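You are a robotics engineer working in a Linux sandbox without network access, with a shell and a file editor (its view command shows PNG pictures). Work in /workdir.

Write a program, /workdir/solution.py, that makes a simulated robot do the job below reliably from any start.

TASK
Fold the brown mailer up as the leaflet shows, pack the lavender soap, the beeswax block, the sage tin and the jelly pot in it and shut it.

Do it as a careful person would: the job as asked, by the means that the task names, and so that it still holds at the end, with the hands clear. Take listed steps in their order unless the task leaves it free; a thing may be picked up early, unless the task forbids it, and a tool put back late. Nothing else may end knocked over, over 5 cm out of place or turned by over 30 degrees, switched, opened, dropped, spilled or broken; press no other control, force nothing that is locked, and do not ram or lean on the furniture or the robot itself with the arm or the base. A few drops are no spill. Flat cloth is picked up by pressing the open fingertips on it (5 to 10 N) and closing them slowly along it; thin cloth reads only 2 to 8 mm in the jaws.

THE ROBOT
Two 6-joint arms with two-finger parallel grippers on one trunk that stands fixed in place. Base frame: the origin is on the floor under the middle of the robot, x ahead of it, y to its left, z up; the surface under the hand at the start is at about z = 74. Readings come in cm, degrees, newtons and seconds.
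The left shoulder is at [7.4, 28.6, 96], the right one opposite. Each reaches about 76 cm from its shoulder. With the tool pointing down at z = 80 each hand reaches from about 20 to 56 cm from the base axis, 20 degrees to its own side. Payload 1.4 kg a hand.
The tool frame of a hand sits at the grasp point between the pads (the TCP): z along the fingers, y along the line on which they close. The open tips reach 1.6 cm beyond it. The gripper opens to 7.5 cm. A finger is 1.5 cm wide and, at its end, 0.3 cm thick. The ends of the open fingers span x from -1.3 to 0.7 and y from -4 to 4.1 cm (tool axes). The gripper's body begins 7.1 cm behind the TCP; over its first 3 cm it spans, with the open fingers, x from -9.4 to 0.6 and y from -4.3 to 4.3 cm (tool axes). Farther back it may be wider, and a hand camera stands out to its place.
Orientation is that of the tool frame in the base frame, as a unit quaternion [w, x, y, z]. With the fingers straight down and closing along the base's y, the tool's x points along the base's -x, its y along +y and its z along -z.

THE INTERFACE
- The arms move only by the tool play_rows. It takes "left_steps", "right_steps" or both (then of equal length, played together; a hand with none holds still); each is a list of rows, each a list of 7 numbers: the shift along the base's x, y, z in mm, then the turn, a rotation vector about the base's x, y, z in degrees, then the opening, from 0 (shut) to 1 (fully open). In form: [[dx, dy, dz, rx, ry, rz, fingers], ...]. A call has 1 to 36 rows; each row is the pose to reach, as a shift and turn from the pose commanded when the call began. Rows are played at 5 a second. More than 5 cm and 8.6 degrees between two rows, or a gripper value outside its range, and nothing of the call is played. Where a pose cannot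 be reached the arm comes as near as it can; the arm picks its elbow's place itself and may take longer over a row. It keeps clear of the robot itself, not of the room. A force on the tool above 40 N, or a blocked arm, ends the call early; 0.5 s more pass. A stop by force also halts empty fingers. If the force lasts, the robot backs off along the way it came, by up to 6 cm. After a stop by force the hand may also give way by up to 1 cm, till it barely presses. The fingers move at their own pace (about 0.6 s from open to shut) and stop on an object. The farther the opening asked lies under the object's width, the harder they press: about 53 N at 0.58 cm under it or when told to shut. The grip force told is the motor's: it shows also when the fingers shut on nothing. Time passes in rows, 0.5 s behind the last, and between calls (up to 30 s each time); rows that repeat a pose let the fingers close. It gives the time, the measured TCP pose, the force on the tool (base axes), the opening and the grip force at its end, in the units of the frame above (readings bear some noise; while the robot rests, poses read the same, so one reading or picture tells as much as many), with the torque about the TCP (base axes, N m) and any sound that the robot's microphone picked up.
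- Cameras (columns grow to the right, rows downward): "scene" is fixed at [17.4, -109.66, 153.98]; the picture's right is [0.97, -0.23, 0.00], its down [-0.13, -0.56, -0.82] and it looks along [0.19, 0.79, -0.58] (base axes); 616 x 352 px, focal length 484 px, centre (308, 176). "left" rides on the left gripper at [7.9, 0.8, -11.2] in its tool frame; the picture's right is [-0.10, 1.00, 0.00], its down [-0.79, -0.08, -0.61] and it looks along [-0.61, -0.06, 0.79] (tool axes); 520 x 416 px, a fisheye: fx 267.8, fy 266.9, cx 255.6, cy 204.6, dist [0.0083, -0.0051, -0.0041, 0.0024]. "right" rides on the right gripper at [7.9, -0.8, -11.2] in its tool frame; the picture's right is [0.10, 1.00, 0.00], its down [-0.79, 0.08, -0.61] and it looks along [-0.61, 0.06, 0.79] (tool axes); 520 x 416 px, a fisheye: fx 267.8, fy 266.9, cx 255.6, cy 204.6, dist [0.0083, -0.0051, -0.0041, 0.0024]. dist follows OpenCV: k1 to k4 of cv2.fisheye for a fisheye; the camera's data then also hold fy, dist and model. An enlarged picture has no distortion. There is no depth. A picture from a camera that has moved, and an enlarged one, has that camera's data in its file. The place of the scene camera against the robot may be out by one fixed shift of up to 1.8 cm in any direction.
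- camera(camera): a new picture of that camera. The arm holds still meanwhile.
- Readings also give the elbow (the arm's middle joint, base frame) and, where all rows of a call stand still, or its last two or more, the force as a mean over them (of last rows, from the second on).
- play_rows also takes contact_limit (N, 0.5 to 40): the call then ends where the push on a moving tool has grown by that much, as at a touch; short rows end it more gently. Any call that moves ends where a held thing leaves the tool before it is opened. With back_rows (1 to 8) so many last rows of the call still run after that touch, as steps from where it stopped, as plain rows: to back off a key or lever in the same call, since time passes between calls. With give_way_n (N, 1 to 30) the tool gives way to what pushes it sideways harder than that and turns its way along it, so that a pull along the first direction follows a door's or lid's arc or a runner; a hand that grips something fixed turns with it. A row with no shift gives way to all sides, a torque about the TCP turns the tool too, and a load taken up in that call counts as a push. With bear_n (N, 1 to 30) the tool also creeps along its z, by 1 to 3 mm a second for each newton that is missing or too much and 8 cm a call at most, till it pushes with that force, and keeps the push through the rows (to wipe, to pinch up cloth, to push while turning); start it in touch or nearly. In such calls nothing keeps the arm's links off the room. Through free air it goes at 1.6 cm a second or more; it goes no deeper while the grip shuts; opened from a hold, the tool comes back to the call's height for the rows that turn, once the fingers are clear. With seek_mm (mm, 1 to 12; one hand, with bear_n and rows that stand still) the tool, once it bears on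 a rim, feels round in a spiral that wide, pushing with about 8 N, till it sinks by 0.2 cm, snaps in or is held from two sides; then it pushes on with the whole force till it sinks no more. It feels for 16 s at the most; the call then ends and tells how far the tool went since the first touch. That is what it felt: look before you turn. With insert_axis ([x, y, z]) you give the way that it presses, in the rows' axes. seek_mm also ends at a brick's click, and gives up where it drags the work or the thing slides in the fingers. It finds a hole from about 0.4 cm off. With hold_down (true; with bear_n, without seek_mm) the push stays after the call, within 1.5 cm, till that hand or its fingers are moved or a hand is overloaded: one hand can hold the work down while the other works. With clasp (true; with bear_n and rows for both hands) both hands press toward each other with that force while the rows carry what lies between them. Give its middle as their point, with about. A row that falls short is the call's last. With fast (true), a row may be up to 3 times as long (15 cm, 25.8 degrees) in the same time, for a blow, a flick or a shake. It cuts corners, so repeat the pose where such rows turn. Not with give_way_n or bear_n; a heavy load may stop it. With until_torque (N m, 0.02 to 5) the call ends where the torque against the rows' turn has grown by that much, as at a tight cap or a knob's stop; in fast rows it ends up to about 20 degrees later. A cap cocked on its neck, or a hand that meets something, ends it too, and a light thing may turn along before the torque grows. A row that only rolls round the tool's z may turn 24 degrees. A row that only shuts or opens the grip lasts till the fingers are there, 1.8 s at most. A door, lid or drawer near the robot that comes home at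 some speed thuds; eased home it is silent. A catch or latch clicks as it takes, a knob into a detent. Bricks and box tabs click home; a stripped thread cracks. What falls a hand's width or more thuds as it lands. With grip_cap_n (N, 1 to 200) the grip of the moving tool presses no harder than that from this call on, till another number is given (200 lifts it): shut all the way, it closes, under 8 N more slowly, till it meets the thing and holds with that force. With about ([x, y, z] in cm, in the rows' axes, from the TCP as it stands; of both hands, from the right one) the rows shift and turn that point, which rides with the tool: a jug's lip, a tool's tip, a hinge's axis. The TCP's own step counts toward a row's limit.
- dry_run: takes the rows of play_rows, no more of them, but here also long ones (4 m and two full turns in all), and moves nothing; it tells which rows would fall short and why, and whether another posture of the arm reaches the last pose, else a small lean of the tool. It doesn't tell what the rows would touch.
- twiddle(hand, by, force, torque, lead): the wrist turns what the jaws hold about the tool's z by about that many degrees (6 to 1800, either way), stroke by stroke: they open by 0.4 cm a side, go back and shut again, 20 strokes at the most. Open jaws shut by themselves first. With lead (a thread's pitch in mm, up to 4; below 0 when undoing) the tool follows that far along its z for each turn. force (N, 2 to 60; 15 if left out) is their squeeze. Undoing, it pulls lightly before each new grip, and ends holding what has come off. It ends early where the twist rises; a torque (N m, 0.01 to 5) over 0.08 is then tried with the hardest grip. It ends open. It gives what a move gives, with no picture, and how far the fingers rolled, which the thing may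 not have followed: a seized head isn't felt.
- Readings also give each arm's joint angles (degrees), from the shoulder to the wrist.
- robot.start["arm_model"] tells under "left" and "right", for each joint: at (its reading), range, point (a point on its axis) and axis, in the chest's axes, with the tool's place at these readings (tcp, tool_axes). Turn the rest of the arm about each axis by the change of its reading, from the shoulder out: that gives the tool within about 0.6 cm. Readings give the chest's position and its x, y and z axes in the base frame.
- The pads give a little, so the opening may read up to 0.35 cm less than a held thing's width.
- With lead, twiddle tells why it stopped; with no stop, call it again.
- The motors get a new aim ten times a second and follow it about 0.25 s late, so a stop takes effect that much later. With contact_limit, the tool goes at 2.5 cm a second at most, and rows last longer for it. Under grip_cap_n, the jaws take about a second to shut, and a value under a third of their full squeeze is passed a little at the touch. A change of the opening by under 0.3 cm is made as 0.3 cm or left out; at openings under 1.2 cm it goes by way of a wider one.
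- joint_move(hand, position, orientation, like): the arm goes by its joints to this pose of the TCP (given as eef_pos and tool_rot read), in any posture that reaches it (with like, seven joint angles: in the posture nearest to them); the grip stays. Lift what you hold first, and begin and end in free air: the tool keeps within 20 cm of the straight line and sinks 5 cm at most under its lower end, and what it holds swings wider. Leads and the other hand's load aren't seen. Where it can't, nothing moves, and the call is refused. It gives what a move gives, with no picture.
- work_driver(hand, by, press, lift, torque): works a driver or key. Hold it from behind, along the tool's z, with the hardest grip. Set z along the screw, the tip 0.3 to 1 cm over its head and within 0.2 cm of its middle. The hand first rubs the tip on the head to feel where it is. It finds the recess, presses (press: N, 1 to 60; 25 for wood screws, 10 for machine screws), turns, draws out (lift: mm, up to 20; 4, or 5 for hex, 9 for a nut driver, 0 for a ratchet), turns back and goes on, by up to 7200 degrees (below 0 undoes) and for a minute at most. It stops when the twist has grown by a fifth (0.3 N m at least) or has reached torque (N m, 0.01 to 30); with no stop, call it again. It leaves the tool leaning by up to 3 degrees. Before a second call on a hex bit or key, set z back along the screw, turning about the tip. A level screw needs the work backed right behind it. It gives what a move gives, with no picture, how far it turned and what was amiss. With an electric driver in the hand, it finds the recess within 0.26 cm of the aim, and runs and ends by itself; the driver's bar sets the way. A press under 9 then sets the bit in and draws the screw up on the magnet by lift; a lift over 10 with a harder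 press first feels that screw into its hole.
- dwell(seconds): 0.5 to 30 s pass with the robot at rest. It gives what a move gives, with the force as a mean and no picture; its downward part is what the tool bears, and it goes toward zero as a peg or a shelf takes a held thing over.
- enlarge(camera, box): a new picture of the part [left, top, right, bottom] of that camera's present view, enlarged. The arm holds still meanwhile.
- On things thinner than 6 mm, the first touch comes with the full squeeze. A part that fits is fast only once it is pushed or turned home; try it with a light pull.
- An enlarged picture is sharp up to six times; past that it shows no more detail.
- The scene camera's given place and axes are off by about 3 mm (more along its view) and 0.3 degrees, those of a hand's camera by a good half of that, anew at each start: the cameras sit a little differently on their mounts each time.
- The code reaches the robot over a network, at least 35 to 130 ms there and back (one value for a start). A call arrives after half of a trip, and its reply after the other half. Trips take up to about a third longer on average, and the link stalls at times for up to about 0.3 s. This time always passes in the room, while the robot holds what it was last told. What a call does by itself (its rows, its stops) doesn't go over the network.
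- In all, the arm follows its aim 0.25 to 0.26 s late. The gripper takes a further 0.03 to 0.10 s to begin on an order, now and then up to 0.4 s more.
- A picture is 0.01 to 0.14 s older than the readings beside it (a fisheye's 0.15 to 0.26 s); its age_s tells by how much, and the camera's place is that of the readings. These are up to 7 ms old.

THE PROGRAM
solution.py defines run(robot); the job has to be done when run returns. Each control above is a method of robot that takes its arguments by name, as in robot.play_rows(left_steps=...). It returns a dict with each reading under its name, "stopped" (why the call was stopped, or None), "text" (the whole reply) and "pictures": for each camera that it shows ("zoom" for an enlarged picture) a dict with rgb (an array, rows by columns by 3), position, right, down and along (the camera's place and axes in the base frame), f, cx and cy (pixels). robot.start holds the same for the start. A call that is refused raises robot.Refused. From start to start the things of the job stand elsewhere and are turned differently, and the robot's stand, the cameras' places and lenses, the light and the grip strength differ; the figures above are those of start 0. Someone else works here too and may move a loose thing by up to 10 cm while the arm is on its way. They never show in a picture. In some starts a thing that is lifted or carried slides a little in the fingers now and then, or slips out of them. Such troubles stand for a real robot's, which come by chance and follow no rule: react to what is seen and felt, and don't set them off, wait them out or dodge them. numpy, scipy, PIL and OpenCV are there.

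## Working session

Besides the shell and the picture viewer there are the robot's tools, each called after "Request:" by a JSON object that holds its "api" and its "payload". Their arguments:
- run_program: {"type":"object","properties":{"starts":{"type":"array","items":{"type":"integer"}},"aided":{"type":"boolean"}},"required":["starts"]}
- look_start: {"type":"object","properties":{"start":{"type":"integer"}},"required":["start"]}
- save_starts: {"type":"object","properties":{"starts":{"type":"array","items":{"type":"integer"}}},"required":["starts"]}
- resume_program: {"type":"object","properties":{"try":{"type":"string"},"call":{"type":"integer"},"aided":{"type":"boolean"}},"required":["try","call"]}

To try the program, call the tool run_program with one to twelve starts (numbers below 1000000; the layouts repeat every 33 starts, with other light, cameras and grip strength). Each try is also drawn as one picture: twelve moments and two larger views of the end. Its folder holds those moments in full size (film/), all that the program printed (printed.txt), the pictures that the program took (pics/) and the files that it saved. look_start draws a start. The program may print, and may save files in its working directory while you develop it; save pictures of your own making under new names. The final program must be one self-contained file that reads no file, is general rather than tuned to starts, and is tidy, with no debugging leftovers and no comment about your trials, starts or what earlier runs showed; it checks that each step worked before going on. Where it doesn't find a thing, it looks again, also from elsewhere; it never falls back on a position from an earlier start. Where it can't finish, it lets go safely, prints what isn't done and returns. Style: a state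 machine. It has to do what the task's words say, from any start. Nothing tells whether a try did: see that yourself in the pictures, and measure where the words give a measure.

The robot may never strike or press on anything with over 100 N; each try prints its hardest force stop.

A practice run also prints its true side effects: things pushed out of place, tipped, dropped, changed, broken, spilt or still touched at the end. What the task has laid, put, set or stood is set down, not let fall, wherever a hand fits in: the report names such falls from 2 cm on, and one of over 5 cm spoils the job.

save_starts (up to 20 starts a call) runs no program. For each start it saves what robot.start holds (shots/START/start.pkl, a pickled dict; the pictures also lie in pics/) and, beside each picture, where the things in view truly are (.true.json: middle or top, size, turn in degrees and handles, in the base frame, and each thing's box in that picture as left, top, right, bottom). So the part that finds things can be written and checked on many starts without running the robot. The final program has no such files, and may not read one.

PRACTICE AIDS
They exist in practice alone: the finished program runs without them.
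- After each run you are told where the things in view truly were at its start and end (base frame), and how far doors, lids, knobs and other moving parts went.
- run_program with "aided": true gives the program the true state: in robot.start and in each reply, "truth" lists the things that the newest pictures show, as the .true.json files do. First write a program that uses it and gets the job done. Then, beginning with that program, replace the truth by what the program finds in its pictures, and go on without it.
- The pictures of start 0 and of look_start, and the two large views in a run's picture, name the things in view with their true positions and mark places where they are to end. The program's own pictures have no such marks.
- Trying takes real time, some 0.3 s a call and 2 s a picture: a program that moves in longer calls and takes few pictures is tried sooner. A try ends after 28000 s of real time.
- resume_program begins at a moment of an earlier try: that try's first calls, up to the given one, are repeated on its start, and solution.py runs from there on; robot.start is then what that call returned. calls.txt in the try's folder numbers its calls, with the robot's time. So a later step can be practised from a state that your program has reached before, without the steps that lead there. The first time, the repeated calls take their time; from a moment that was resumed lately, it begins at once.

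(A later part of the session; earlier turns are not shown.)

Request:
{"api": "run_program", "payload": {"starts": [33,34,35,37,39,40,41,42,47,48,49,50], "aided": true}}

```text
start 33: the program ran to its end; ended at 579 s after 225 calls; force stops 0; side effects: none; picture: runs/091_start33/film.png
truly, at the start (base frame, cm): brown mailer middle [39.7, -10.4, 74.1], turned -72.0 degrees; lavender soap middle [47.9, -37.4, 75.2], turned 47.0 degrees; brown mailer inside top [40.1, -10.3, 74.3], turned -72.0 degrees; beeswax block middle [28.8, 24.1, 75.0], turned 102.0 degrees; sage tin middle [47.7, 27.4, 75.2], turned 30.0 degrees; jelly pot middle [33.1, -30.0, 75.9], turned -141.0 degrees; brown mailer right front ear middle [34.7, -24.9, 74.1], turned to -0.0 degrees (shut 90.0, open 0.0); brown mailer front wall middle [30.9, -13.2, 74.1], turned to 0.0 degrees (shut 90.0, open 0.0); brown mailer right outer wall middle [43.6, -22.8, 74.1], turned to 0.0 degrees (shut 90.0, open 0.0); brown mailer right wall top middle [44.7, -26.2, 74.1], turned to 0.0 degrees (shut 90.0, open 0.0); brown mailer right inner wall middle [45.7, -29.4, 74.1], turned to 0.0 degrees (shut 90.0, open 0.0); brown mailer left inner wall middle [33.7, 8.5, 74.1], turned to 0.0 degrees (shut 90.0, open 0.0); brown mailer left front ear middle [27.3, -1.5, 74.1], turned to -0.0 degrees (shut 90.0, open 0.0); brown mailer left wall top middle [34.7, 5.3, 74.1], turned to 0.0 degrees (shut 90.0, open 0.0); brown mailer left outer wall middle [35.8, 2.0, 74.1], turned to 0.0 degrees (shut 90.0, open 0.0); brown mailer right back ear middle [52.1, -19.3, 74.1], turned to 0.0 degrees (shut 90.0, open 0.0)
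truly, at the end (base frame, cm): brown mailer middle [42.1, 1.0, 74.2], turned -95.0 degrees; lavender soap middle [47.9, -37.4, 75.2], turned 47.0 degrees; brown mailer inside top [42.5, 1.0, 74.3], turned -95.0 degrees; beeswax block middle [28.8, 24.1, 75.0], turned 102.0 degrees; sage tin middle [44.4, 35.5, 75.2], turned 113.0 degrees; jelly pot middle [33.1, -30.0, 75.9], turned -141.0 degrees; brown mailer right front ear middle [31.8, -10.3, 74.2], turned to 1.2 degrees (shut 90.0, open 0.0); brown mailer front wall middle [32.9, 1.9, 74.2], turned to 0.0 degrees (shut 90.0, open 0.0); brown mailer right outer wall middle [40.9, -11.9, 74.2], turned to -0.0 degrees (shut 90.0, open 0.0); brown mailer right wall top middle [40.6, -15.4, 74.2], turned to 1.0 degrees (shut 90.0, open 0.0); brown mailer left front ear middle [34.1, 14.0, 74.2], turned to 0.6 degrees (shut 90.0, open 0.0); brown mailer right inner wall middle [40.3, -18.8, 74.2], turned to 0.1 degrees (shut 90.0, open 0.0); brown mailer back wall middle [48.5, 0.4, 77.3], turned to 84.1 degrees (shut 90.0, open 0.0); brown mailer right back ear middle [47.8, -11.8, 77.1], turned to -8.0 degrees (shut 90.0, open 0.0); brown mailer right lid wing middle [48.3, -10.7, 86.5], turned to 1.3 degrees (shut 90.0, open 0.0); brown mailer lid middle [49.4, 0.3, 86.4], turned to 1.0 degrees (shut 90.0, open 0.0)
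truly, parts that move: brown mailer right front ear turns from 90 (shut) to 0 (open) degrees: -0 at the start, -0 to 1.3 on the way, 1.2 at the end; brown mailer front wall turns from 90 (shut) to 0 (open) degrees: 0 at the start, 0 to 0 on the way, 0 at the end; brown mailer right outer wall turns from 90 (shut) to 0 (open) degrees: 0 at the start, 0 to 3.1 on the way, -0 at the end; brown mailer right wall top turns from 90 (shut) to 0 (open) degrees: 0 at the start, 0 to 1.1 on the way, 1 at the end; brown mailer right inner wall turns from 90 (shut) to 0 (open) degrees: 0 at the start, 0 to 0.1 on the way, 0.1 at the end; brown mailer left inner wall turns from 90 (shut) to 0 (open) degrees: 0 at the start, 0 to 1.2 on the way, 1.1 at the end; brown mailer left front ear turns from 90 (shut) to 0 (open) degrees: -0 at the start, -0 to 0.6 on the way, 0.6 at the end; brown mailer left wall top turns from 90 (shut) to 0 (open) degrees: 0 at the start, 0 to 1.3 on the way, 1.2 at the end
front_wall: the left hand finds no room
front_wall: the left hand finds no room

start 34: the program ran to its end; ended at 1809 s after 772 calls; force stops 0; side effects: none; picture: runs/091_start34/film.png
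truly, at the start (base frame, cm): brown mailer middle [43.4, 6.8, 74.1], turned -96.0 degrees; lavender soap middle [63.7, -29.2, 75.2], turned -145.0 degrees; brown mailer inside top [43.8, 6.8, 74.3], turned -96.0 degrees; beeswax block middle [59.9, 27.2, 75.0], turned 84.0 degrees; sage tin middle [56.0, 44.8, 75.2], turned -67.0 degrees; jelly pot middle [35.3, -32.6, 75.9], turned 13.0 degrees; brown mailer left front ear middle [35.6, 19.9, 74.1], turned to -0.0 degrees (shut 90.0, open 0.0); brown mailer right front ear middle [33.0, -4.4, 74.1], turned to -0.0 degrees (shut 90.0, open 0.0); brown mailer right wall top middle [41.7, -9.6, 74.1], turned to 0.0 degrees (shut 90.0, open 0.0); brown mailer right inner wall middle [41.3, -13.0, 74.1], turned to 0.0 degrees (shut 90.0, open 0.0); brown mailer right outer wall middle [42.0, -6.1, 74.1], turned to 0.0 degrees (shut 90.0, open 0.0); brown mailer left outer wall middle [44.8, 19.7, 74.1], turned to 0.0 degrees (shut 90.0, open 0.0); brown mailer left wall top middle [45.1, 23.2, 74.1], turned to 0.0 degrees (shut 90.0, open 0.0); brown mailer left inner wall middle [45.5, 26.6, 74.1], turned to 0.0 degrees (shut 90.0, open 0.0); brown mailer front wall middle [34.2, 7.8, 74.1], turned to 0.0 degrees (shut 90.0, open 0.0); brown mailer right back ear middle [51.2, -6.3, 74.1], turned to 0.0 degrees (shut 90.0, open 0.0)
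truly, at the end (base frame, cm): brown mailer middle [40.0, 0.7, 74.1], turned -87.0 degrees; brown mailer left wall top middle [39.5, 10.2, 80.5], turned to 88.3 degrees (shut 90.0, open 0.0); brown mailer right wall top middle [40.5, -8.8, 80.4], turned to 93.4 degrees (shut 90.0, open 0.0); brown mailer left outer wall middle [39.4, 10.5, 77.3], turned to 89.6 degrees (shut 90.0, open 0.0); brown mailer left inner wall middle [39.5, 9.8, 77.4], turned to 91.1 degrees (shut 90.0, open 0.0); brown mailer left lid wing middle [39.5, 9.2, 77.9], turned to 95.0 degrees (shut 90.0, open 0.0); brown mailer right outer wall middle [40.5, -9.1, 77.3], turned to 89.6 degrees (shut 90.0, open 0.0); brown mailer right inner wall middle [40.4, -8.4, 77.3], turned to 85.9 degrees (shut 90.0, open 0.0); brown mailer lid middle [40.0, 0.7, 80.2], turned to 91.0 degrees (shut 90.0, open 0.0); brown mailer front wall middle [33.8, 0.4, 77.3], turned to 89.2 degrees (shut 90.0, open 0.0); brown mailer back wall middle [46.0, 1.0, 77.3], turned to 91.2 degrees (shut 90.0, open 0.0)
truly, parts that move: brown mailer left front ear turns from 90 (shut) to 0 (open) degrees: -0 at the start, -27.8 to 152.4 on the way, 89.5 at the end; brown mailer right front ear turns from 90 (shut) to 0 (open) degrees: -0 at the start, -27.8 to 154.3 on the way, 89.6 at the end; brown mailer right wall top turns from 90 (shut) to 0 (open) degrees: 0 at the start, 0 to 94.6 on the way, 93.4 at the end; brown mailer right inner wall turns from 90 (shut) to 0 (open) degrees: 0 at the start, 0 to 107.9 on the way, 85.9 at the end; brown mailer right outer wall turns from 90 (shut) to 0 (open) degrees: 0 at the start, -2.2 to 90.4 on the way, 89.6 at the end; brown mailer left outer wall turns from 90 (shut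) to 0 (open) degrees: 0 at the start, 0 to 90.4 on the way, 89.6 at the end; brown mailer left wall top turns from 90 (shut) to 0 (open) degrees: 0 at the start, 0 to 93.7 on the way, 88.3 at the end; brown mailer left inner wall turns from 90 (shut) to 0 (open) degrees: 0 at the start, 0 to 108.9 on the way, 91.1 at the end

start 35: the program ran to its end; ended at 1925 s after 812 calls; force stops 0; side effects: none; picture: runs/091_start35/film.png
truly, at the start (base frame, cm): brown mailer middle [43.6, -7.6, 74.1], turned -81.0 degrees; lavender soap middle [62.1, -25.6, 75.2], turned -52.0 degrees; brown mailer inside top [44.0, -7.5, 74.3], turned -81.0 degrees; beeswax block middle [33.9, 19.3, 75.0], turned -5.0 degrees; sage tin middle [41.8, 31.8, 75.2], turned 102.0 degrees; jelly pot middle [50.3, -38.9, 75.9], turned 173.0 degrees; brown mailer right front ear middle [36.4, -21.1, 74.1], turned to -0.0 degrees (shut 90.0, open 0.0); brown mailer front wall middle [34.4, -9.0, 74.1], turned to 0.0 degrees (shut 90.0, open 0.0); brown mailer right outer wall middle [45.6, -20.4, 74.1], turned to 0.0 degrees (shut 90.0, open 0.0); brown mailer left front ear middle [32.7, 3.1, 74.1], turned to -0.0 degrees (shut 90.0, open 0.0); brown mailer right wall top middle [46.1, -23.9, 74.1], turned to 0.0 degrees (shut 90.0, open 0.0); brown mailer left inner wall middle [40.5, 12.1, 74.1], turned to 0.0 degrees (shut 90.0, open 0.0); brown mailer left wall top middle [41.1, 8.7, 74.1], turned to 0.0 degrees (shut 90.0, open 0.0); brown mailer left outer wall middle [41.6, 5.3, 74.1], turned to 0.0 degrees (shut 90.0, open 0.0); brown mailer right inner wall middle [46.6, -27.3, 74.1], turned to 0.0 degrees (shut 90.0, open 0.0); brown mailer right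 back ear middle [54.5, -18.3, 74.1], turned to 0.0 degrees (shut 90.0, open 0.0)
truly, at the end (base frame, cm): lavender soap middle [41.1, 4.5, 75.5], turned 0.0 degrees; beeswax block middle [42.0, -0.7, 75.3], turned 1.0 degrees; brown mailer right wall top middle [42.6, -10.6, 80.4], turned to 91.7 degrees (shut 90.0, open 0.0); brown mailer left wall top middle [41.7, 8.4, 80.5], turned to 83.0 degrees (shut 90.0, open 0.0); brown mailer right outer wall middle [42.6, -11.0, 77.3], turned to 89.6 degrees (shut 90.0, open 0.0); brown mailer left outer wall middle [41.7, 8.7, 77.3], turned to 89.6 degrees (shut 90.0, open 0.0); brown mailer left inner wall middle [41.7, 8.0, 77.4], turned to 96.3 degrees (shut 90.0, open 0.0); brown mailer left lid wing middle [41.8, 7.4, 77.9], turned to 95.2 degrees (shut 90.0, open 0.0); brown mailer front wall middle [36.0, -1.4, 77.3], turned to 89.4 degrees (shut 90.0, open 0.0); brown mailer tuck flap middle [36.3, -1.4, 77.2], turned to 88.2 degrees (shut 90.0, open 0.0); brown mailer lid middle [42.2, -1.1, 80.2], turned to 91.4 degrees (shut 90.0, open 0.0)
truly, parts that move: brown mailer right front ear turns from 90 (shut) to 0 (open) degrees: -0 at the start, -27.8 to 160.7 on the way, 89.5 at the end; brown mailer front wall turns from 90 (shut) to 0 (open) degrees: 0 at the start, 0 to 148.2 on the way, 89.4 at the end; brown mailer right outer wall turns from 90 (shut) to 0 (open) degrees: 0 at the start, 0 to 90.4 on the way, 89.6 at the end; brown mailer left front ear turns from 90 (shut) to 0 (open) degrees: -0 at the start, -27.8 to 154.7 on the way, 89.5 at the end; brown mailer right wall top turns from 90 (shut) to 0 (open) degrees: 0 at the start, 0 to 92.9 on the way, 91.7 at the end; brown mailer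 left inner wall turns from 90 (shut) to 0 (open) degrees: 0 at the start, 0 to 109.8 on the way, 96.3 at the end; brown mailer left wall top turns from 90 (shut) to 0 (open) degrees: 0 at the start, 0 to 83 on the way, 83 at the end; brown mailer left outer wall turns from 90 (shut) to 0 (open) degrees: 0 at the start, -3 to 90.4 on the way, 89.6 at the end
pack: the sage tin is not where it was

start 37: the program ran to its end; ended at 1967 s after 849 calls; force stops 0; side effects: none; picture: runs/091_start37/film.png
truly, at the start (base frame, cm): brown mailer middle [36.3, 2.7, 74.1], turned -119.0 degrees; lavender soap middle [51.8, -26.1, 75.2], turned -149.0 degrees; brown mailer inside top [36.6, 2.5, 74.3], turned -119.0 degrees; beeswax block middle [57.2, 25.9, 75.0], turned 178.0 degrees; sage tin middle [36.0, 27.5, 75.2], turned 27.0 degrees; jelly pot middle [40.6, -36.4, 75.9], turned 4.0 degrees; brown mailer front wall middle [28.2, 7.2, 74.1], turned to 0.0 degrees (shut 90.0, open 0.0); brown mailer left front ear middle [34.2, 17.9, 74.1], turned to -0.0 degrees (shut 90.0, open 0.0); brown mailer right wall top middle [28.3, -11.7, 74.1], turned to 0.0 degrees (shut 90.0, open 0.0); brown mailer right outer wall middle [30.0, -8.7, 74.1], turned to 0.0 degrees (shut 90.0, open 0.0); brown mailer right inner wall middle [26.7, -14.7, 74.1], turned to 0.0 degrees (shut 90.0, open 0.0); brown mailer right back ear middle [38.4, -12.4, 74.1], turned to 0.0 degrees (shut 90.0, open 0.0); brown mailer left outer wall middle [42.6, 14.1, 74.1], turned to 0.0 degrees (shut 90.0, open 0.0); brown mailer left wall top middle [44.2, 17.2, 74.1], turned to 0.0 degrees (shut 90.0, open 0.0); brown mailer right front ear middle [22.4, -3.6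, 74.1], turned to -0.0 degrees (shut 90.0, open 0.0); brown mailer back wall middle [44.5, -1.8, 74.1], turned to -0.0 degrees (shut 90.0, open 0.0)
truly, at the end (base frame, cm): brown mailer middle [38.9, -0.2, 74.1], turned -93.0 degrees; lavender soap middle [38.1, 5.5, 75.5], turned 175.0 degrees; brown mailer inside top [39.3, -0.2, 74.3], turned -93.0 degrees; beeswax block middle [38.8, 0.4, 75.3], turned 175.0 degrees; sage tin middle [36.4, -4.5, 75.5], turned -38.0 degrees; jelly pot middle [41.4, -5.9, 76.2], turned 28.0 degrees; brown mailer right wall top middle [38.4, -9.7, 80.5], turned to 89.0 degrees (shut 90.0, open 0.0); brown mailer left wall top middle [39.5, 9.4, 80.5], turned to 88.8 degrees (shut 90.0, open 0.0); brown mailer right outer wall middle [38.4, -10.0, 77.3], turned to 89.6 degrees (shut 90.0, open 0.0); brown mailer left outer wall middle [39.5, 9.7, 77.3], turned to 89.6 degrees (shut 90.0, open 0.0); brown mailer left lid wing middle [39.3, 8.3, 78.3], turned to 95.6 degrees (shut 90.0, open 0.0); brown mailer right lid wing middle [38.4, -8.6, 78.3], turned to 95.4 degrees (shut 90.0, open 0.0); brown mailer lid middle [39.0, -0.2, 80.6], turned to 87.4 degrees (shut 90.0, open 0.0); brown mailer tuck flap middle [33.1, 0.2, 78.0], turned to 92.1 degrees (shut 90.0, open 0.0); brown mailer front wall middle [32.8, 0.2, 77.3], turned to 89.4 degrees (shut 90.0, open 0.0)
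truly, parts that move: brown mailer front wall turns from 90 (shut) to 0 (open) degrees: 0 at the start, 0 to 148.3 on the way, 89.4 at the end; brown mailer left front ear turns from 90 (shut) to 0 (open) degrees: -0 at the start, -27.8 to 149 on the way, 89.5 at the end; brown mailer right wall top turns from 90 (shut) to 0 (open) degrees: 0 at the start, 0 to 94.5 on the way, 89 at the end; brown mailer right outer wall turns from 90 (shut) to 0 (open) degrees: 0 at the start, -2.1 to 90.5 on the way, 89.6 at the end; brown mailer right inner wall turns from 90 (shut) to 0 (open) degrees: 0 at the start, 0 to 109.3 on the way, 90.4 at the end; brown mailer right back ear turns from 90 (shut) to 0 (open) degrees: 0 at the start, -20.6 to 153.4 on the way, 89.6 at the end; brown mailer left outer wall turns from 90 (shut) to 0 (open) degrees: 0 at the start, 0 to 90.4 on the way, 89.6 at the end; brown mailer left wall top turns from 90 (shut) to 0 (open) degrees: 0 at the start, 0 to 88.8 on the way, 88.8 at the end

start 39: the program ran to its end; ended at 1989 s after 860 calls; force stops 0; side effects: none; picture: runs/091_start39/film.png
truly, at the start (base frame, cm): brown mailer middle [40.1, -5.1, 74.1], turned -93.0 degrees; lavender soap middle [30.8, -41.1, 75.2], turned -154.0 degrees; brown mailer inside top [40.5, -5.2, 74.3], turned -93.0 degrees; beeswax block middle [64.7, 16.0, 75.0], turned -134.0 degrees; sage tin middle [55.6, 14.9, 75.2], turned -179.0 degrees; jelly pot middle [58.1, -30.2, 75.9], turned 57.0 degrees; brown mailer right front ear middle [30.2, -16.9, 74.1], turned to -0.0 degrees (shut 90.0, open 0.0); brown mailer right inner wall middle [39.0, -25.0, 74.1], turned to 0.0 degrees (shut 90.0, open 0.0); brown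 mailer right wall top middle [39.2, -21.6, 74.1], turned to 0.0 degrees (shut 90.0, open 0.0); brown mailer right outer wall middle [39.3, -18.1, 74.1], turned to 0.0 degrees (shut 90.0, open 0.0); brown mailer right back ear middle [48.5, -17.9, 74.1], turned to 0.0 degrees (shut 90.0, open 0.0); brown mailer front wall middle [30.8, -4.6, 74.1], turned to 0.0 degrees (shut 90.0, open 0.0); brown mailer back wall middle [49.4, -5.6, 74.1], turned to -0.0 degrees (shut 90.0, open 0.0); brown mailer right lid wing middle [58.0, -17.2, 74.1], turned to 0.0 degrees (shut 90.0, open 0.0); brown mailer left front ear middle [31.6, 7.6, 74.1], turned to -0.0 degrees (shut 90.0, open 0.0); brown mailer lid middle [58.5, -6.1, 74.1], turned to -0.0 degrees (shut 90.0, open 0.0)
truly, at the end (base frame, cm): brown mailer middle [44.0, -0.5, 74.1], turned -87.0 degrees; lavender soap middle [42.5, 4.5, 75.5], turned -177.0 degrees; brown mailer inside top [44.4, -0.5, 74.3], turned -87.0 degrees; beeswax block middle [43.0, -0.1, 75.3], turned -175.0 degrees; sage tin middle [41.2, -5.2, 75.5], turned -163.0 degrees; jelly pot middle [46.3, -4.6, 76.2], turned -150.0 degrees; brown mailer tuck flap middle [40.2, -0.7, 89.3], turned to 68.5 degrees (shut 90.0, open 0.0); brown mailer right lid wing middle [45.0, -9.0, 83.9], turned to 95.0 degrees (shut 90.0, open 0.0); brown mailer lid middle [46.5, -0.4, 85.3], turned to 35.8 degrees (shut 90.0, open 0.0); brown mailer right wall top middle [44.5, -10.0, 80.5], turned to 86.8 degrees (shut 90.0, open 0.0); brown mailer right outer wall middle [44.5, -10.3, 77.3], turned to 89.6 degrees (shut 90.0, open 0.0); brown mailer front wall middle [37.9, -0.8, 77.3], turned to 89.6 degrees (shut 90.0, open 0.0); brown mailer left lid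 wing middle [44.2, 7.9, 83.9], turned to 98.2 degrees (shut 90.0, open 0.0); brown mailer back wall middle [50.1, -0.2, 77.3], turned to 90.9 degrees (shut 90.0, open 0.0); brown mailer left wall top middle [43.6, 9.0, 80.5], turned to 90.2 degrees (shut 90.0, open 0.0); brown mailer left inner wall middle [43.6, 8.6, 77.3], turned to 89.2 degrees (shut 90.0, open 0.0)
truly, parts that move: brown mailer right front ear turns from 90 (shut) to 0 (open) degrees: -0 at the start, -27.8 to 147.1 on the way, 89.5 at the end; brown mailer right inner wall turns from 90 (shut) to 0 (open) degrees: 0 at the start, 0 to 110.1 on the way, 92.5 at the end; brown mailer right wall top turns from 90 (shut) to 0 (open) degrees: 0 at the start, 0 to 88.1 on the way, 86.8 at the end; brown mailer right outer wall turns from 90 (shut) to 0 (open) degrees: 0 at the start, -0.1 to 90.4 on the way, 89.6 at the end; brown mailer right back ear turns from 90 (shut) to 0 (open) degrees: 0 at the start, -19.2 to 146.7 on the way, 89.6 at the end; brown mailer front wall turns from 90 (shut) to 0 (open) degrees: 0 at the start, 0 to 148.2 on the way, 89.6 at the end; brown mailer back wall turns from 90 (shut) to 0 (open) degrees: -0 at the start, -0 to 92.2 on the way, 90.9 at the end; brown mailer right lid wing turns from 90 (shut) to 0 (open) degrees: 0 at the start, 0 to 158.7 on the way, 95 at the end
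pack: the beeswax block is not where it was
shut: the tuck flap does not fold under
shut: not found: the mailer

start 40: the program ran to its end; ended at 1370 s after 558 calls; force stops 0; side effects: gift box left side is still touched; picture: runs/091_start40/film.png
truly, at the start (base frame, cm): brown mailer middle [36.7, -0.4, 74.1], turned -85.0 degrees; lavender soap middle [51.5, -28.0, 75.2], turned -77.0 degrees; brown mailer inside top [37.1, -0.4, 74.3], turned -85.0 degrees; beeswax block middle [50.8, 22.1, 75.0], turned 146.0 degrees; sage tin middle [25.8, 39.3, 75.2], turned 9.0 degrees; jelly pot middle [22.7, -29.1, 75.9], turned -21.0 degrees; brown mailer right front ear middle [28.6, -13.4, 74.1], turned to -0.0 degrees (shut 90.0, open 0.0); brown mailer left front ear middle [26.5, 11.0, 74.1], turned to -0.0 degrees (shut 90.0, open 0.0); brown mailer left outer wall middle [35.6, 12.5, 74.1], turned to 0.0 degrees (shut 90.0, open 0.0); brown mailer left wall top middle [35.3, 16.0, 74.1], turned to 0.0 degrees (shut 90.0, open 0.0); brown mailer right outer wall middle [37.8, -13.4, 74.1], turned to 0.0 degrees (shut 90.0, open 0.0); brown mailer right wall top middle [38.1, -16.8, 74.1], turned to 0.0 degrees (shut 90.0, open 0.0); brown mailer left inner wall middle [35.0, 19.4, 74.1], turned to 0.0 degrees (shut 90.0, open 0.0); brown mailer right inner wall middle [38.4, -20.3, 74.1], turned to 0.0 degrees (shut 90.0, open 0.0); brown mailer front wall middle [27.5, -1.2, 74.1], turned to 0.0 degrees (shut 90.0, open 0.0); brown mailer left back ear middle [44.8, 12.6, 74.1], turned to 0.0 degrees (shut 90.0, open 0.0)
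truly, at the end (base frame, cm): brown mailer middle [41.7, 0.4, 74.2], turned -83.0 degrees; lavender soap middle [44.5, -35.9, 75.2], turned -6.0 degrees; brown mailer inside top [42.1, 0.5, 74.3], turned -83.0 degrees; beeswax block middle [46.8, 35.4, 75.0], turned -171.0 degrees; sage tin middle [25.8, 39.3, 75.2], turned 9.0 degrees; jelly pot middle [22.7, -29.1, 75.9], turned -21.0 degrees; brown mailer left outer wall middle [40.2, 13.3, 74.1], turned to -0.0 degrees (shut 90.0, open 0.0); brown mailer left wall top middle [39.8, 16.8, 74.2], turned to 1.3 degrees (shut 90.0, open 0.0); brown mailer left back ear middle [44.4, 10.2, 77.5], turned to 91.8 degrees (shut 90.0, open 0.0); brown mailer left inner wall middle [39.4, 20.2, 74.3], turned to 0.5 degrees (shut 90.0, open 0.0); brown mailer left front ear middle [36.6, 9.4, 77.6], turned to 88.9 degrees (shut 90.0, open 0.0); brown mailer right inner wall middle [43.1, -12.5, 82.3], turned to 60.2 degrees (shut 90.0, open 0.0); brown mailer right wall top middle [43.3, -13.6, 79.2], turned to 5.9 degrees (shut 90.0, open 0.0); brown mailer right front ear middle [38.8, -10.0, 77.6], turned to 79.6 degrees (shut 90.0, open 0.0); brown mailer right outer wall middle [43.0, -11.4, 76.6], turned to 49.4 degrees (shut 90.0, open 0.0); brown mailer left lid wing middle [48.0, 12.3, 86.5], turned to 5.3 degrees (shut 90.0, open 0.0)
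truly, parts that move: brown mailer right front ear turns from 90 (shut) to 0 (open) degrees: -0 at the start, -26.7 to 158.3 on the way, 79.6 at the end; brown mailer left front ear turns from 90 (shut) to 0 (open) degrees: -0 at the start, -26.7 to 149.5 on the way, 88.9 at the end; brown mailer left outer wall turns from 90 (shut) to 0 (open) degrees: 0 at the start, 0 to 18.6 on the way, -0 at the end; brown mailer left wall top turns from 90 (shut) to 0 (open) degrees: 0 at the start, 0 to 1.3 on the way, 1.3 at the end; brown mailer right outer wall turns from 90 (shut) to 0 (open) degrees: 0 at the start, -0.1 to 90.5 on the way, 49.4 at the end; brown mailer right wall top turns from 90 (shut) to 0 (open) degrees: 0 at the start, -10.3 to 93 on the way, 5.9 at the end; brown mailer left inner wall turns from 90 (shut) to 0 (open) degrees: 0 at the start, 0 to 0.5 on the way, 0.5 at the end; brown mailer right inner wall turns from 90 (shut) to 0 (open) degrees: 0 at the start, 0 to 128 on the way, 60.2 at the end

start 41: the program ran to its end; ended at 1833 s after 844 calls; force stops 0; side effects: none; picture: runs/091_start41/film.png
truly, at the start (base frame, cm): brown mailer middle [45.0, -6.0, 74.1], turned -112.0 degrees; lavender soap middle [54.3, -35.5, 75.2], turned 117.0 degrees; brown mailer inside top [45.3, -6.1, 74.3], turned -112.0 degrees; beeswax block middle [58.6, 21.2, 75.0], turned -122.0 degrees; sage tin middle [35.3, 26.9, 75.2], turned 102.0 degrees; jelly pot middle [36.0, -31.7, 75.9], turned 92.0 degrees; brown mailer right wall top middle [38.9, -21.3, 74.1], turned to 0.0 degrees (shut 90.0, open 0.0); brown mailer right outer wall middle [40.2, -18.0, 74.1], turned to 0.0 degrees (shut 90.0, open 0.0); brown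 mailer right front ear middle [31.9, -14.0, 74.1], turned to -0.0 degrees (shut 90.0, open 0.0); brown mailer right inner wall middle [37.6, -24.5, 74.1], turned to 0.0 degrees (shut 90.0, open 0.0); brown mailer left front ear middle [41.0, 8.8, 74.1], turned to -0.0 degrees (shut 90.0, open 0.0); brown mailer front wall middle [36.3, -2.5, 74.1], turned to 0.0 degrees (shut 90.0, open 0.0); brown mailer right back ear middle [49.0, -20.7, 74.1], turned to 0.0 degrees (shut 90.0, open 0.0); brown mailer left outer wall middle [49.8, 6.1, 74.1], turned to 0.0 degrees (shut 90.0, open 0.0); brown mailer left wall top middle [51.0, 9.4, 74.1], turned to 0.0 degrees (shut 90.0, open 0.0); brown mailer back wall middle [53.6, -9.4, 74.1], turned to -0.0 degrees (shut 90.0, open 0.0)
truly, at the end (base frame, cm): brown mailer middle [40.1, -0.4, 74.1], turned -95.0 degrees; lavender soap middle [39.7, 5.3, 75.5], turned 173.0 degrees; brown mailer inside top [40.5, -0.4, 74.3], turned -95.0 degrees; beeswax block middle [40.2, -0.2, 75.3], turned 175.0 degrees; sage tin middle [37.4, -4.7, 75.5], turned -102.0 degrees; jelly pot middle [42.4, -6.2, 76.2], turned -130.0 degrees; brown mailer right wall top middle [39.2, -9.9, 80.5], turned to 87.0 degrees (shut 90.0, open 0.0); brown mailer left wall top middle [41.0, 9.1, 80.5], turned to 87.2 degrees (shut 90.0, open 0.0); brown mailer right outer wall middle [39.2, -10.2, 77.3], turned to 89.6 degrees (shut 90.0, open 0.0); brown mailer left outer wall middle [41.0, 9.4, 77.3], turned to 89.6 degrees (shut 90.0, open 0.0); brown mailer right inner wall middle [39.2, -9.5, 77.4], turned to 92.3 degrees (shut 90.0, open 0.0); brown mailer left inner wall middle [41.0, 8.7, 77.4], turned to 92.1 degrees (shut 90.0, open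 0.0); brown mailer left lid wing middle [40.9, 8.1, 77.9], turned to 95.6 degrees (shut 90.0, open 0.0); brown mailer front wall middle [33.9, 0.2, 77.3], turned to 89.2 degrees (shut 90.0, open 0.0); brown mailer tuck flap middle [34.2, 0.2, 77.2], turned to 88.6 degrees (shut 90.0, open 0.0); brown mailer lid middle [40.1, -0.4, 80.2], turned to 91.0 degrees (shut 90.0, open 0.0)
truly, parts that move: brown mailer right wall top turns from 90 (shut) to 0 (open) degrees: 0 at the start, 0 to 88.1 on the way, 87 at the end; brown mailer right outer wall turns from 90 (shut) to 0 (open) degrees: 0 at the start, -3.1 to 90.4 on the way, 89.6 at the end; brown mailer right front ear turns from 90 (shut) to 0 (open) degrees: -0 at the start, -27.8 to 149.5 on the way, 89.5 at the end; brown mailer right inner wall turns from 90 (shut) to 0 (open) degrees: 0 at the start, 0 to 106.7 on the way, 92.3 at the end; brown mailer left front ear turns from 90 (shut) to 0 (open) degrees: -0 at the start, -27.8 to 147.3 on the way, 89.5 at the end; brown mailer front wall turns from 90 (shut) to 0 (open) degrees: 0 at the start, 0 to 148.3 on the way, 89.2 at the end; brown mailer right back ear turns from 90 (shut) to 0 (open) degrees: 0 at the start, -22.7 to 148.3 on the way, 89.6 at the end; brown mailer left outer wall turns from 90 (shut) to 0 (open) degrees: 0 at the start, 0 to 90.4 on the way, 89.6 at the end
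pack: the sage tin is not where it was

start 42: the program ran to its end; ended at 900 s after 367 calls; force stops 0; side effects: none; picture: runs/091_start42/film.png
truly, at the start (base frame, cm): brown mailer middle [38.7, 7.8, 74.1], turned -84.0 degrees; lavender soap middle [48.4, -24.3, 75.2], turned 118.0 degrees; brown mailer inside top [39.1, 7.9, 74.3], turned -84.0 degrees; beeswax block middle [63.6, 29.1, 75.0], turned 8.0 degrees; sage tin middle [36.7, 48.5, 75.2], turned 31.0 degrees; jelly pot middle [55.3, -7.4, 75.9], turned -92.0 degrees; brown mailer right front ear middle [30.9, -5.3, 74.1], turned to -0.0 degrees (shut 90.0, open 0.0); brown mailer right wall top middle [40.5, -8.6, 74.1], turned to 0.0 degrees (shut 90.0, open 0.0); brown mailer right outer wall middle [40.1, -5.1, 74.1], turned to 0.0 degrees (shut 90.0, open 0.0); brown mailer right inner wall middle [40.9, -12.0, 74.1], turned to 0.0 degrees (shut 90.0, open 0.0); brown mailer left wall top middle [37.0, 24.2, 74.1], turned to 0.0 degrees (shut 90.0, open 0.0); brown mailer left outer wall middle [37.3, 20.8, 74.1], turned to 0.0 degrees (shut 90.0, open 0.0); brown mailer left front ear middle [28.3, 19.0, 74.1], turned to -0.0 degrees (shut 90.0, open 0.0); brown mailer left inner wall middle [36.6, 27.6, 74.1], turned to 0.0 degrees (shut 90.0, open 0.0); brown mailer front wall middle [29.5, 6.8, 74.1], turned to 0.0 degrees (shut 90.0, open 0.0); brown mailer right back ear middle [49.2, -3.4, 74.1], turned to 0.0 degrees (shut 90.0, open 0.0)
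truly, at the end (base frame, cm): brown mailer middle [41.4, -0.3, 74.1], turned -93.0 degrees; lavender soap middle [44.8, -36.0, 75.2], turned 172.0 degrees; brown mailer inside top [41.8, -0.3, 74.3], turned -93.0 degrees; beeswax block middle [63.6, 29.1, 75.0], turned 8.0 degrees; sage tin middle [36.7, 48.5, 75.2], turned 31.0 degrees; jelly pot middle [53.9, -30.3, 75.9], turned -123.0 degrees; brown mailer right lid wing middle [49.8, -11.7, 86.2], turned to 4.3 degrees (shut 90.0, open 0.0); brown mailer tuck flap middle [52.6, -0.8, 94.6], turned to -0.0 degrees (shut 90.0, open 0.0); brown mailer lid middle [50.5, -0.7, 86.1], turned to -0.2 degrees (shut 90.0, open 0.0); brown mailer right front ear middle [32.5, -12.1, 76.3], turned to 0.0 degrees (shut 90.0, open 0.0); brown mailer right back ear middle [47.8, -12.8, 77.1], turned to -1.5 degrees (shut 90.0, open 0.0); brown mailer right outer wall middle [40.8, -13.2, 74.2], turned to 0.1 degrees (shut 90.0, open 0.0); brown mailer front wall middle [33.0, 0.1, 76.3], turned to 44.4 degrees (shut 90.0, open 0.0); brown mailer back wall middle [48.3, -0.6, 77.2], turned to 76.1 degrees (shut 90.0, open 0.0); brown mailer right wall top middle [40.6, -16.7, 74.2], turned to 1.0 degrees (shut 90.0, open 0.0); brown mailer right inner wall middle [40.5, -20.2, 74.3], turned to 0.9 degrees (shut 90.0, open 0.0)
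truly, parts that move: brown mailer right front ear turns from 90 (shut) to 0 (open) degrees: -0 at the start, -0 to -0 on the way, 0 at the end; brown mailer right wall top turns from 90 (shut) to 0 (open) degrees: 0 at the start, 0 to 1.5 on the way, 1 at the end; brown mailer right outer wall turns from 90 (shut) to 0 (open) degrees: 0 at the start, -3 to 1.4 on the way, 0.1 at the end; brown mailer right inner wall turns from 90 (shut) to 0 (open) degrees: 0 at the start, 0 to 1.1 on the way, 0.9 at the end; brown mailer left wall top turns from 90 (shut) to 0 (open) degrees: 0 at the start, 0 to 0.5 on the way, 0.5 at the end; brown mailer left outer wall turns from 90 (shut) to 0 (open) degrees: 0 at the start, 0 to 3.3 on the way, 0.3 at the end; brown mailer left front ear turns from 90 (shut) to 0 (open) degrees: -0 at the start, -0 to 2.7 on the way, 1.2 at the end; brown mailer left inner wall turns from 90 (shut) to 0 (open) degrees: 0 at the start, 0 to 0.1 on the way, 0.1 at the end
front_wall: the hands find no room
front_wall: the hands find no room

start 47: the program ran to its end; ended at 2231 s after 956 calls; force stops 0; side effects: none; picture: runs/091_start47/film.png
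truly, at the start (base frame, cm): brown mailer middle [43.5, 1.9, 74.1], turned -81.0 degrees; lavender soap middle [59.7, -13.4, 75.2], turned 84.0 degrees; brown mailer inside top [43.9, 2.0, 74.3], turned -81.0 degrees; beeswax block middle [50.0, 40.0, 75.0], turned -17.0 degrees; sage tin middle [40.6, 39.3, 75.2], turned 140.0 degrees; jelly pot middle [48.9, -30.1, 75.9], turned -163.0 degrees; brown mailer left front ear middle [32.6, 12.7, 74.1], turned to -0.0 degrees (shut 90.0, open 0.0); brown mailer left wall top middle [41.0, 18.2, 74.1], turned to 0.0 degrees (shut 90.0, open 0.0); brown mailer left inner wall middle [40.5, 21.6, 74.1], turned to 0.0 degrees (shut 90.0, open 0.0); brown mailer left outer wall middle [41.6, 14.8, 74.1], turned to 0.0 degrees (shut 90.0, open 0.0); brown mailer front wall middle [34.4, 0.5, 74.1], turned to 0.0 degrees (shut 90.0, open 0.0); brown mailer left back ear middle [50.7, 15.4, 74.1], turned to 0.0 degrees (shut 90.0, open 0.0); brown mailer back wall middle [52.7, 3.4, 74.1], turned to -0.0 degrees (shut 90.0, open 0.0); brown mailer right front ear middle [36.3, -11.5, 74.1], turned to -0.0 degrees (shut 90.0, open 0.0); brown mailer left lid wing middle [60.2, 15.7, 74.1], turned to 0.0 degrees (shut 90.0, open 0.0); brown mailer right inner wall middle [46.5, -17.7, 74.1], turned to 0.0 degrees (shut 90.0, open 0.0)
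truly, at the end (base frame, cm): lavender soap middle [41.7, 3.9, 75.5], turned 1.0 degrees; beeswax block middle [42.7, -0.8, 75.3], turned 6.0 degrees; brown mailer right wall top middle [43.8, -10.5, 80.5], turned to 89.1 degrees (shut 90.0, open 0.0); brown mailer left wall top middle [42.6, 8.5, 80.4], turned to 93.4 degrees (shut 90.0, open 0.0); brown mailer right outer wall middle [43.8, -10.9, 77.3], turned to 89.6 degrees (shut 90.0, open 0.0); brown mailer left outer wall middle [42.6, 8.8, 77.3], turned to 89.6 degrees (shut 90.0, open 0.0); brown mailer left inner wall middle [42.6, 8.1, 77.3], turned to 85.9 degrees (shut 90.0, open 0.0); brown mailer left lid wing middle [42.7, 7.3, 77.9], turned to 98.3 degrees (shut 90.0, open 0.0); brown mailer front wall middle [37.0, -1.4, 77.3], turned to 89.5 degrees (shut 90.0, open 0.0); brown mailer tuck flap middle [37.4, -1.4, 77.2], turned to 88.1 degrees (shut 90.0, open 0.0); brown mailer lid middle [43.3, -1.0, 80.2], turned to 91.5 degrees (shut 90.0, open 0.0)
truly, parts that move: brown mailer left front ear turns from 90 (shut) to 0 (open) degrees: -0 at the start, -27.8 to 145.2 on the way, 89.5 at the end; brown mailer left wall top turns from 90 (shut) to 0 (open) degrees: 0 at the start, 0 to 94.9 on the way, 93.4 at the end; brown mailer left inner wall turns from 90 (shut) to 0 (open) degrees: 0 at the start, 0 to 108.5 on the way, 85.9 at the end; brown mailer left outer wall turns from 90 (shut) to 0 (open) degrees: 0 at the start, -2.8 to 90.4 on the way, 89.6 at the end; brown mailer front wall turns from 90 (shut) to 0 (open) degrees: 0 at the start, 0 to 148.2 on the way, 89.5 at the end; brown mailer left back ear turns from 90 (shut) to 0 (open) degrees: 0 at the start, -13.4 to 153.9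 on the way, 89.6 at the end; brown mailer back wall turns from 90 (shut) to 0 (open) degrees: -0 at the start, -0 to 141.8 on the way, 90.7 at the end; brown mailer right front ear turns from 90 (shut) to 0 (open) degrees: -0 at the start, -27.8 to 157.8 on the way, 89.5 at the end
wings: the mailer is not where it was
pack: the left hand did not get to [40.8 -1.  83.9]
pack: the beeswax block is not in the fingers
pack: the left hand did not get to [40.3 -0.7 83.5]
pack: the beeswax block is not in the fingers

start 48: the program ran to its end; ended at 1987 s after 887 calls; force stops 0; side effects: none; picture: runs/091_start48/film.png
truly, at the start (base frame, cm): brown mailer middle [34.4, 0.3, 74.1], turned -90.0 degrees; lavender soap middle [55.4, -23.8, 75.2], turned -66.0 degrees; brown mailer inside top [34.8, 0.3, 74.3], turned -90.0 degrees; beeswax block middle [42.8, 37.0, 75.0], turned -31.0 degrees; sage tin middle [64.9, 20.8, 75.2], turned 13.0 degrees; jelly pot middle [63.5, -21.9, 75.9], turned -15.0 degrees; brown mailer left wall top middle [34.3, 16.8, 74.1], turned to 0.0 degrees (shut 90.0, open 0.0); brown mailer left inner wall middle [34.3, 20.3, 74.1], turned to 0.0 degrees (shut 90.0, open 0.0); brown mailer left outer wall middle [34.3, 13.3, 74.1], turned to 0.0 degrees (shut 90.0, open 0.0); brown mailer left back ear middle [43.5, 12.7, 74.1], turned to 0.0 degrees (shut 90.0, open 0.0); brown mailer left front ear middle [25.2, 12.5, 74.1], turned to -0.0 degrees (shut 90.0, open 0.0); brown mailer left lid wing middle [52.9, 11.5, 74.1], turned to 0.0 degrees (shut 90.0, open 0.0); brown mailer back wall middle [43.7, 0.4, 74.1], turned to -0.0 degrees (shut 90.0, open 0.0); brown mailer front wall middle [25.1,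 0.3, 74.1], turned to 0.0 degrees (shut 90.0, open 0.0); brown mailer lid middle [52.9, 0.5, 74.1], turned to -0.0 degrees (shut 90.0, open 0.0); brown mailer right outer wall middle [34.5, -12.7, 74.1], turned to 0.0 degrees (shut 90.0, open 0.0)
truly, at the end (base frame, cm): brown mailer middle [43.2, 0.3, 74.1], turned -94.0 degrees; brown mailer right wall top middle [42.5, -9.2, 80.4], turned to 90.6 degrees (shut 90.0, open 0.0); brown mailer left wall top middle [43.8, 9.8, 80.5], turned to 89.8 degrees (shut 90.0, open 0.0); brown mailer right outer wall middle [42.5, -9.5, 77.3], turned to 89.6 degrees (shut 90.0, open 0.0); brown mailer left outer wall middle [43.8, 10.1, 77.3], turned to 89.6 degrees (shut 90.0, open 0.0); brown mailer right inner wall middle [42.5, -8.8, 77.3], turned to 88.7 degrees (shut 90.0, open 0.0); brown mailer left inner wall middle [43.8, 9.4, 77.4], turned to 89.5 degrees (shut 90.0, open 0.0); brown mailer left lid wing middle [43.8, 8.7, 77.9], turned to 96.4 degrees (shut 90.0, open 0.0); brown mailer front wall middle [37.0, 0.7, 77.3], turned to 89.4 degrees (shut 90.0, open 0.0); brown mailer lid middle [43.2, 0.3, 80.2], turned to 91.3 degrees (shut 90.0, open 0.0); brown mailer back wall middle [49.2, -0.1, 77.3], turned to 90.9 degrees (shut 90.0, open 0.0)
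truly, parts that move: brown mailer left wall top turns from 90 (shut) to 0 (open) degrees: 0 at the start, 0 to 90.1 on the way, 89.8 at the end; brown mailer left inner wall turns from 90 (shut) to 0 (open) degrees: 0 at the start, 0 to 108.5 on the way, 89.5 at the end; brown mailer left outer wall turns from 90 (shut) to 0 (open) degrees: 0 at the start, -3.4 to 90.4 on the way, 89.6 at the end; brown mailer left back ear turns from 90 (shut) to 0 (open) degrees: 0 at the start, -23 to 153 on the way, 89.6 at the end; brown mailer left front ear turns from 90 (shut) to 0 (open) degrees: -0 at the start, -27.8 to 148.6 on the way, 89.5 at the end; brown mailer left lid wing turns from 90 (shut) to 0 (open) degrees: 0 at the start, 0 to 162.2 on the way, 96.4 at the end; brown mailer back wall turns from 90 (shut) to 0 (open) degrees: -0 at the start, -0 to 145.6 on the way, 90.9 at the end; brown mailer front wall turns from 90 (shut) to 0 (open) degrees: 0 at the start, 0 to 148.1 on the way, 89.4 at the end
shut: the tuck flap does not fold under

start 49: the program ran to its end; ended at 2360 s after 1054 calls; force stops 0; side effects: none; picture: runs/091_start49/film.png
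truly, at the start (base frame, cm): brown mailer middle [45.9, -11.4, 74.1], turned -58.0 degrees; lavender soap middle [60.3, -34.1, 75.2], turned -179.0 degrees; brown mailer inside top [46.2, -11.2, 74.3], turned -58.0 degrees; beeswax block middle [52.3, 19.6, 75.0], turned -169.0 degrees; sage tin middle [36.7, 20.5, 75.2], turned 5.0 degrees; jelly pot middle [46.7, -43.0, 75.9], turned -78.0 degrees; brown mailer left inner wall middle [35.2, 5.4, 74.1], turned to 0.0 degrees (shut 90.0, open 0.0); brown mailer left wall top middle [37.0, 2.5, 74.1], turned to 0.0 degrees (shut 90.0, open 0.0); brown mailer left front ear middle [31.6, -6.0, 74.1], turned to -0.0 degrees (shut 90.0, open 0.0); brown mailer left outer wall middle [38.9, -0.4, 74.1], turned to 0.0 degrees (shut 90.0, open 0.0); brown mailer left back ear middle [47.1, 3.9, 74.1], turned to 0.0 degrees (shut 90.0, open 0.0); brown mailer front wall middle [38.1, -16.4, 74.1], turned to 0.0 degrees (shut 90.0, open 0.0); brown mailer left lid wing middle [55.6, 7.9, 74.1], turned to 0.0 degrees (shut 90.0, open 0.0); brown mailer back wall middle [53.8, -6.4, 74.1], turned to -0.0 degrees (shut 90.0, open 0.0); brown mailer right front ear middle [44.7, -26.6, 74.1], turned to -0.0 degrees (shut 90.0, open 0.0); brown mailer lid middle [61.5, -1.5, 74.1], turned to -0.0 degrees (shut 90.0, open 0.0)
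truly, at the end (base frame, cm): brown mailer middle [40.1, -0.6, 74.1], turned -93.0 degrees; lavender soap middle [38.9, 4.7, 75.5], turned -179.0 degrees; brown mailer inside top [40.5, -0.6, 74.3], turned -93.0 degrees; beeswax block middle [39.6, 0.0, 75.3], turned 179.0 degrees; sage tin middle [37.4, -5.2, 75.5], turned -44.0 degrees; jelly pot middle [42.3, -6.4, 76.2], turned 114.0 degrees; brown mailer right wall top middle [39.7, -10.1, 80.5], turned to 87.9 degrees (shut 90.0, open 0.0); brown mailer left wall top middle [40.6, 8.9, 80.5], turned to 83.2 degrees (shut 90.0, open 0.0); brown mailer right outer wall middle [39.7, -10.4, 77.3], turned to 89.6 degrees (shut 90.0, open 0.0); brown mailer right inner wall middle [39.7, -9.7, 77.4], turned to 91.5 degrees (shut 90.0, open 0.0); brown mailer left outer wall middle [40.6, 9.2, 77.3], turned to 89.6 degrees (shut 90.0, open 0.0); brown mailer left inner wall middle [40.6, 8.5, 77.4], turned to 96.1 degrees (shut 90.0, open 0.0); brown mailer left lid wing middle [40.6, 8.0, 77.9], turned to 92.4 degrees (shut 90.0, open 0.0); brown mailer lid middle [40.2, -0.6, 80.2], turned to 91.0 degrees (shut 90.0, open 0.0); brown mailer front wall middle [34.0, -0.3, 77.3], turned to 89.2 degrees (shut 90.0, open 0.0); brown mailer tuck flap middle [34.3, -0.3, 77.2], turned to 88.6 degrees (shut 90.0, open 0.0)
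truly, parts that move: brown mailer left inner wall turns from 90 (shut) to 0 (open) degrees: 0 at the start, 0 to 111.5 on the way, 96.1 at the end; brown mailer left wall top turns from 90 (shut) to 0 (open) degrees: 0 at the start, 0 to 83.3 on the way, 83.2 at the end; brown mailer left front ear turns from 90 (shut) to 0 (open) degrees: -0 at the start, -25.1 to 151.2 on the way, 89.5 at the end; brown mailer left outer wall turns from 90 (shut) to 0 (open) degrees: 0 at the start, -2.7 to 90.4 on the way, 89.6 at the end; brown mailer left back ear turns from 90 (shut) to 0 (open) degrees: 0 at the start, -21.6 to 144.4 on the way, 89.5 at the end; brown mailer front wall turns from 90 (shut) to 0 (open) degrees: 0 at the start, 0 to 146.9 on the way, 89.2 at the end; brown mailer left lid wing turns from 90 (shut) to 0 (open) degrees: 0 at the start, -2 to 154.6 on the way, 92.4 at the end; brown mailer back wall turns from 90 (shut) to 0 (open) degrees: -0 at the start, -0 to 92.2 on the way, 91.2 at the end
wings: the left hand slid off the mailer
pack: the left hand cannot get out of the way
pack: the sage tin is not where it was
pack: not found: sage tin
pack: not found: sage tin
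shut: the tuck flap does not fold under

start 50: the program ran to its end; ended at 2235 s after 1038 calls; force stops 0; side effects: none; picture: runs/091_start50/film.png
truly, at the start (base frame, cm): brown mailer middle [43.4, -4.5, 74.1], turned -92.0 degrees; lavender soap middle [63.2, -26.3, 75.2], turned 121.0 degrees; brown mailer inside top [43.8, -4.5, 74.3], turned -92.0 degrees; beeswax block middle [51.2, 26.7, 75.0], turned 124.0 degrees; sage tin middle [33.2, 26.6, 75.2], turned -26.0 degrees; jelly pot middle [35.7, -35.0, 75.9], turned 10.0 degrees; brown mailer right front ear middle [33.8, -16.4, 74.1], turned to -0.0 degrees (shut 90.0, open 0.0); brown mailer left front ear middle [34.7, 8.0, 74.1], turned to -0.0 degrees (shut 90.0, open 0.0); brown mailer front wall middle [34.1, -4.2, 74.1], turned to 0.0 degrees (shut 90.0, open 0.0); brown mailer right outer wall middle [42.9, -17.5, 74.1], turned to 0.0 degrees (shut 90.0, open 0.0); brown mailer right wall top middle [42.8, -21.0, 74.1], turned to 0.0 degrees (shut 90.0, open 0.0); brown mailer right inner wall middle [42.7, -24.4, 74.1], turned to 0.0 degrees (shut 90.0, open 0.0); brown mailer left outer wall middle [43.9, 8.5, 74.1], turned to 0.0 degrees (shut 90.0, open 0.0); brown mailer left wall top middle [44.0, 12.0, 74.1], turned to 0.0 degrees (shut 90.0, open 0.0); brown mailer left inner wall middle [44.1, 15.4, 74.1], turned to 0.0 degrees (shut 90.0, open 0.0); brown mailer right back ear middle [52.1, -17.1, 74.1], turned to 0.0 degrees (shut 90.0, open 0.0)
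truly, at the end (base frame, cm): lavender soap middle [40.6, 5.7, 75.5], turned -179.0 degrees; beeswax block middle [41.0, 1.0, 75.3], turned -179.0 degrees; brown mailer left wall top middle [41.8, 10.0, 80.5], turned to 82.9 degrees (shut 90.0, open 0.0); brown mailer left outer wall middle [41.8, 10.3, 77.3], turned to 89.6 degrees (shut 90.0, open 0.0); brown mailer right wall top middle [42.6, -9.1, 80.5], turned to 85.0 degrees (shut 90.0, open 0.0); brown mailer left inner wall middle [41.9, 9.6, 77.4], turned to 96.4 degrees (shut 90.0, open 0.0); brown mailer left lid wing middle [42.0, 7.3, 78.8], turned to 142.6 degrees (shut 90.0, open 0.0); brown mailer right outer wall middle [42.6, -9.4, 77.3], turned to 89.6 degrees (shut 90.0, open 0.0); brown mailer right inner wall middle [42.5, -8.7, 77.4], turned to 94.3 degrees (shut 90.0, open 0.0); brown mailer lid middle [42.3, 0.4, 80.2], turned to 91.5 degrees (shut 90.0, open 0.0); brown mailer front wall middle [36.0, 0.2, 77.3], turned to 89.6 degrees (shut 90.0, open 0.0); brown mailer tuck flap middle [36.3, 0.2, 77.2], turned to 88.1 degrees (shut 90.0, open 0.0)
truly, parts that move: brown mailer right front ear turns from 90 (shut) to 0 (open) degrees: -0 at the start, -50.7 to 147 on the way, 89.5 at the end; brown mailer left front ear turns from 90 (shut) to 0 (open) degrees: -0 at the start, -50.7 to 161 on the way, 89.6 at the end; brown mailer front wall turns from 90 (shut) to 0 (open) degrees: 0 at the start, 0 to 154 on the way, 89.6 at the end; brown mailer right outer wall turns from 90 (shut) to 0 (open) degrees: 0 at the start, 0 to 90.3 on the way, 89.6 at the end; brown mailer right wall top turns from 90 (shut) to 0 (open) degrees: 0 at the start, 0 to 85.6 on the way, 85 at the end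; brown mailer right inner wall turns from 90 (shut) to 0 (open) degrees: 0 at the start, 0 to 111.7 on the way, 94.3 at the end; brown mailer left outer wall turns from 90 (shut) to 0 (open) degrees: 0 at the start, -0.1 to 90.4 on the way, 89.6 at the end; brown mailer left wall top turns from 90 (shut) to 0 (open) degrees: 0 at the start, 0 to 86.1 on the way, 82.9 at the end
shut: the tuck flap does not fold under
shut: the tuck flap does not fold under
```

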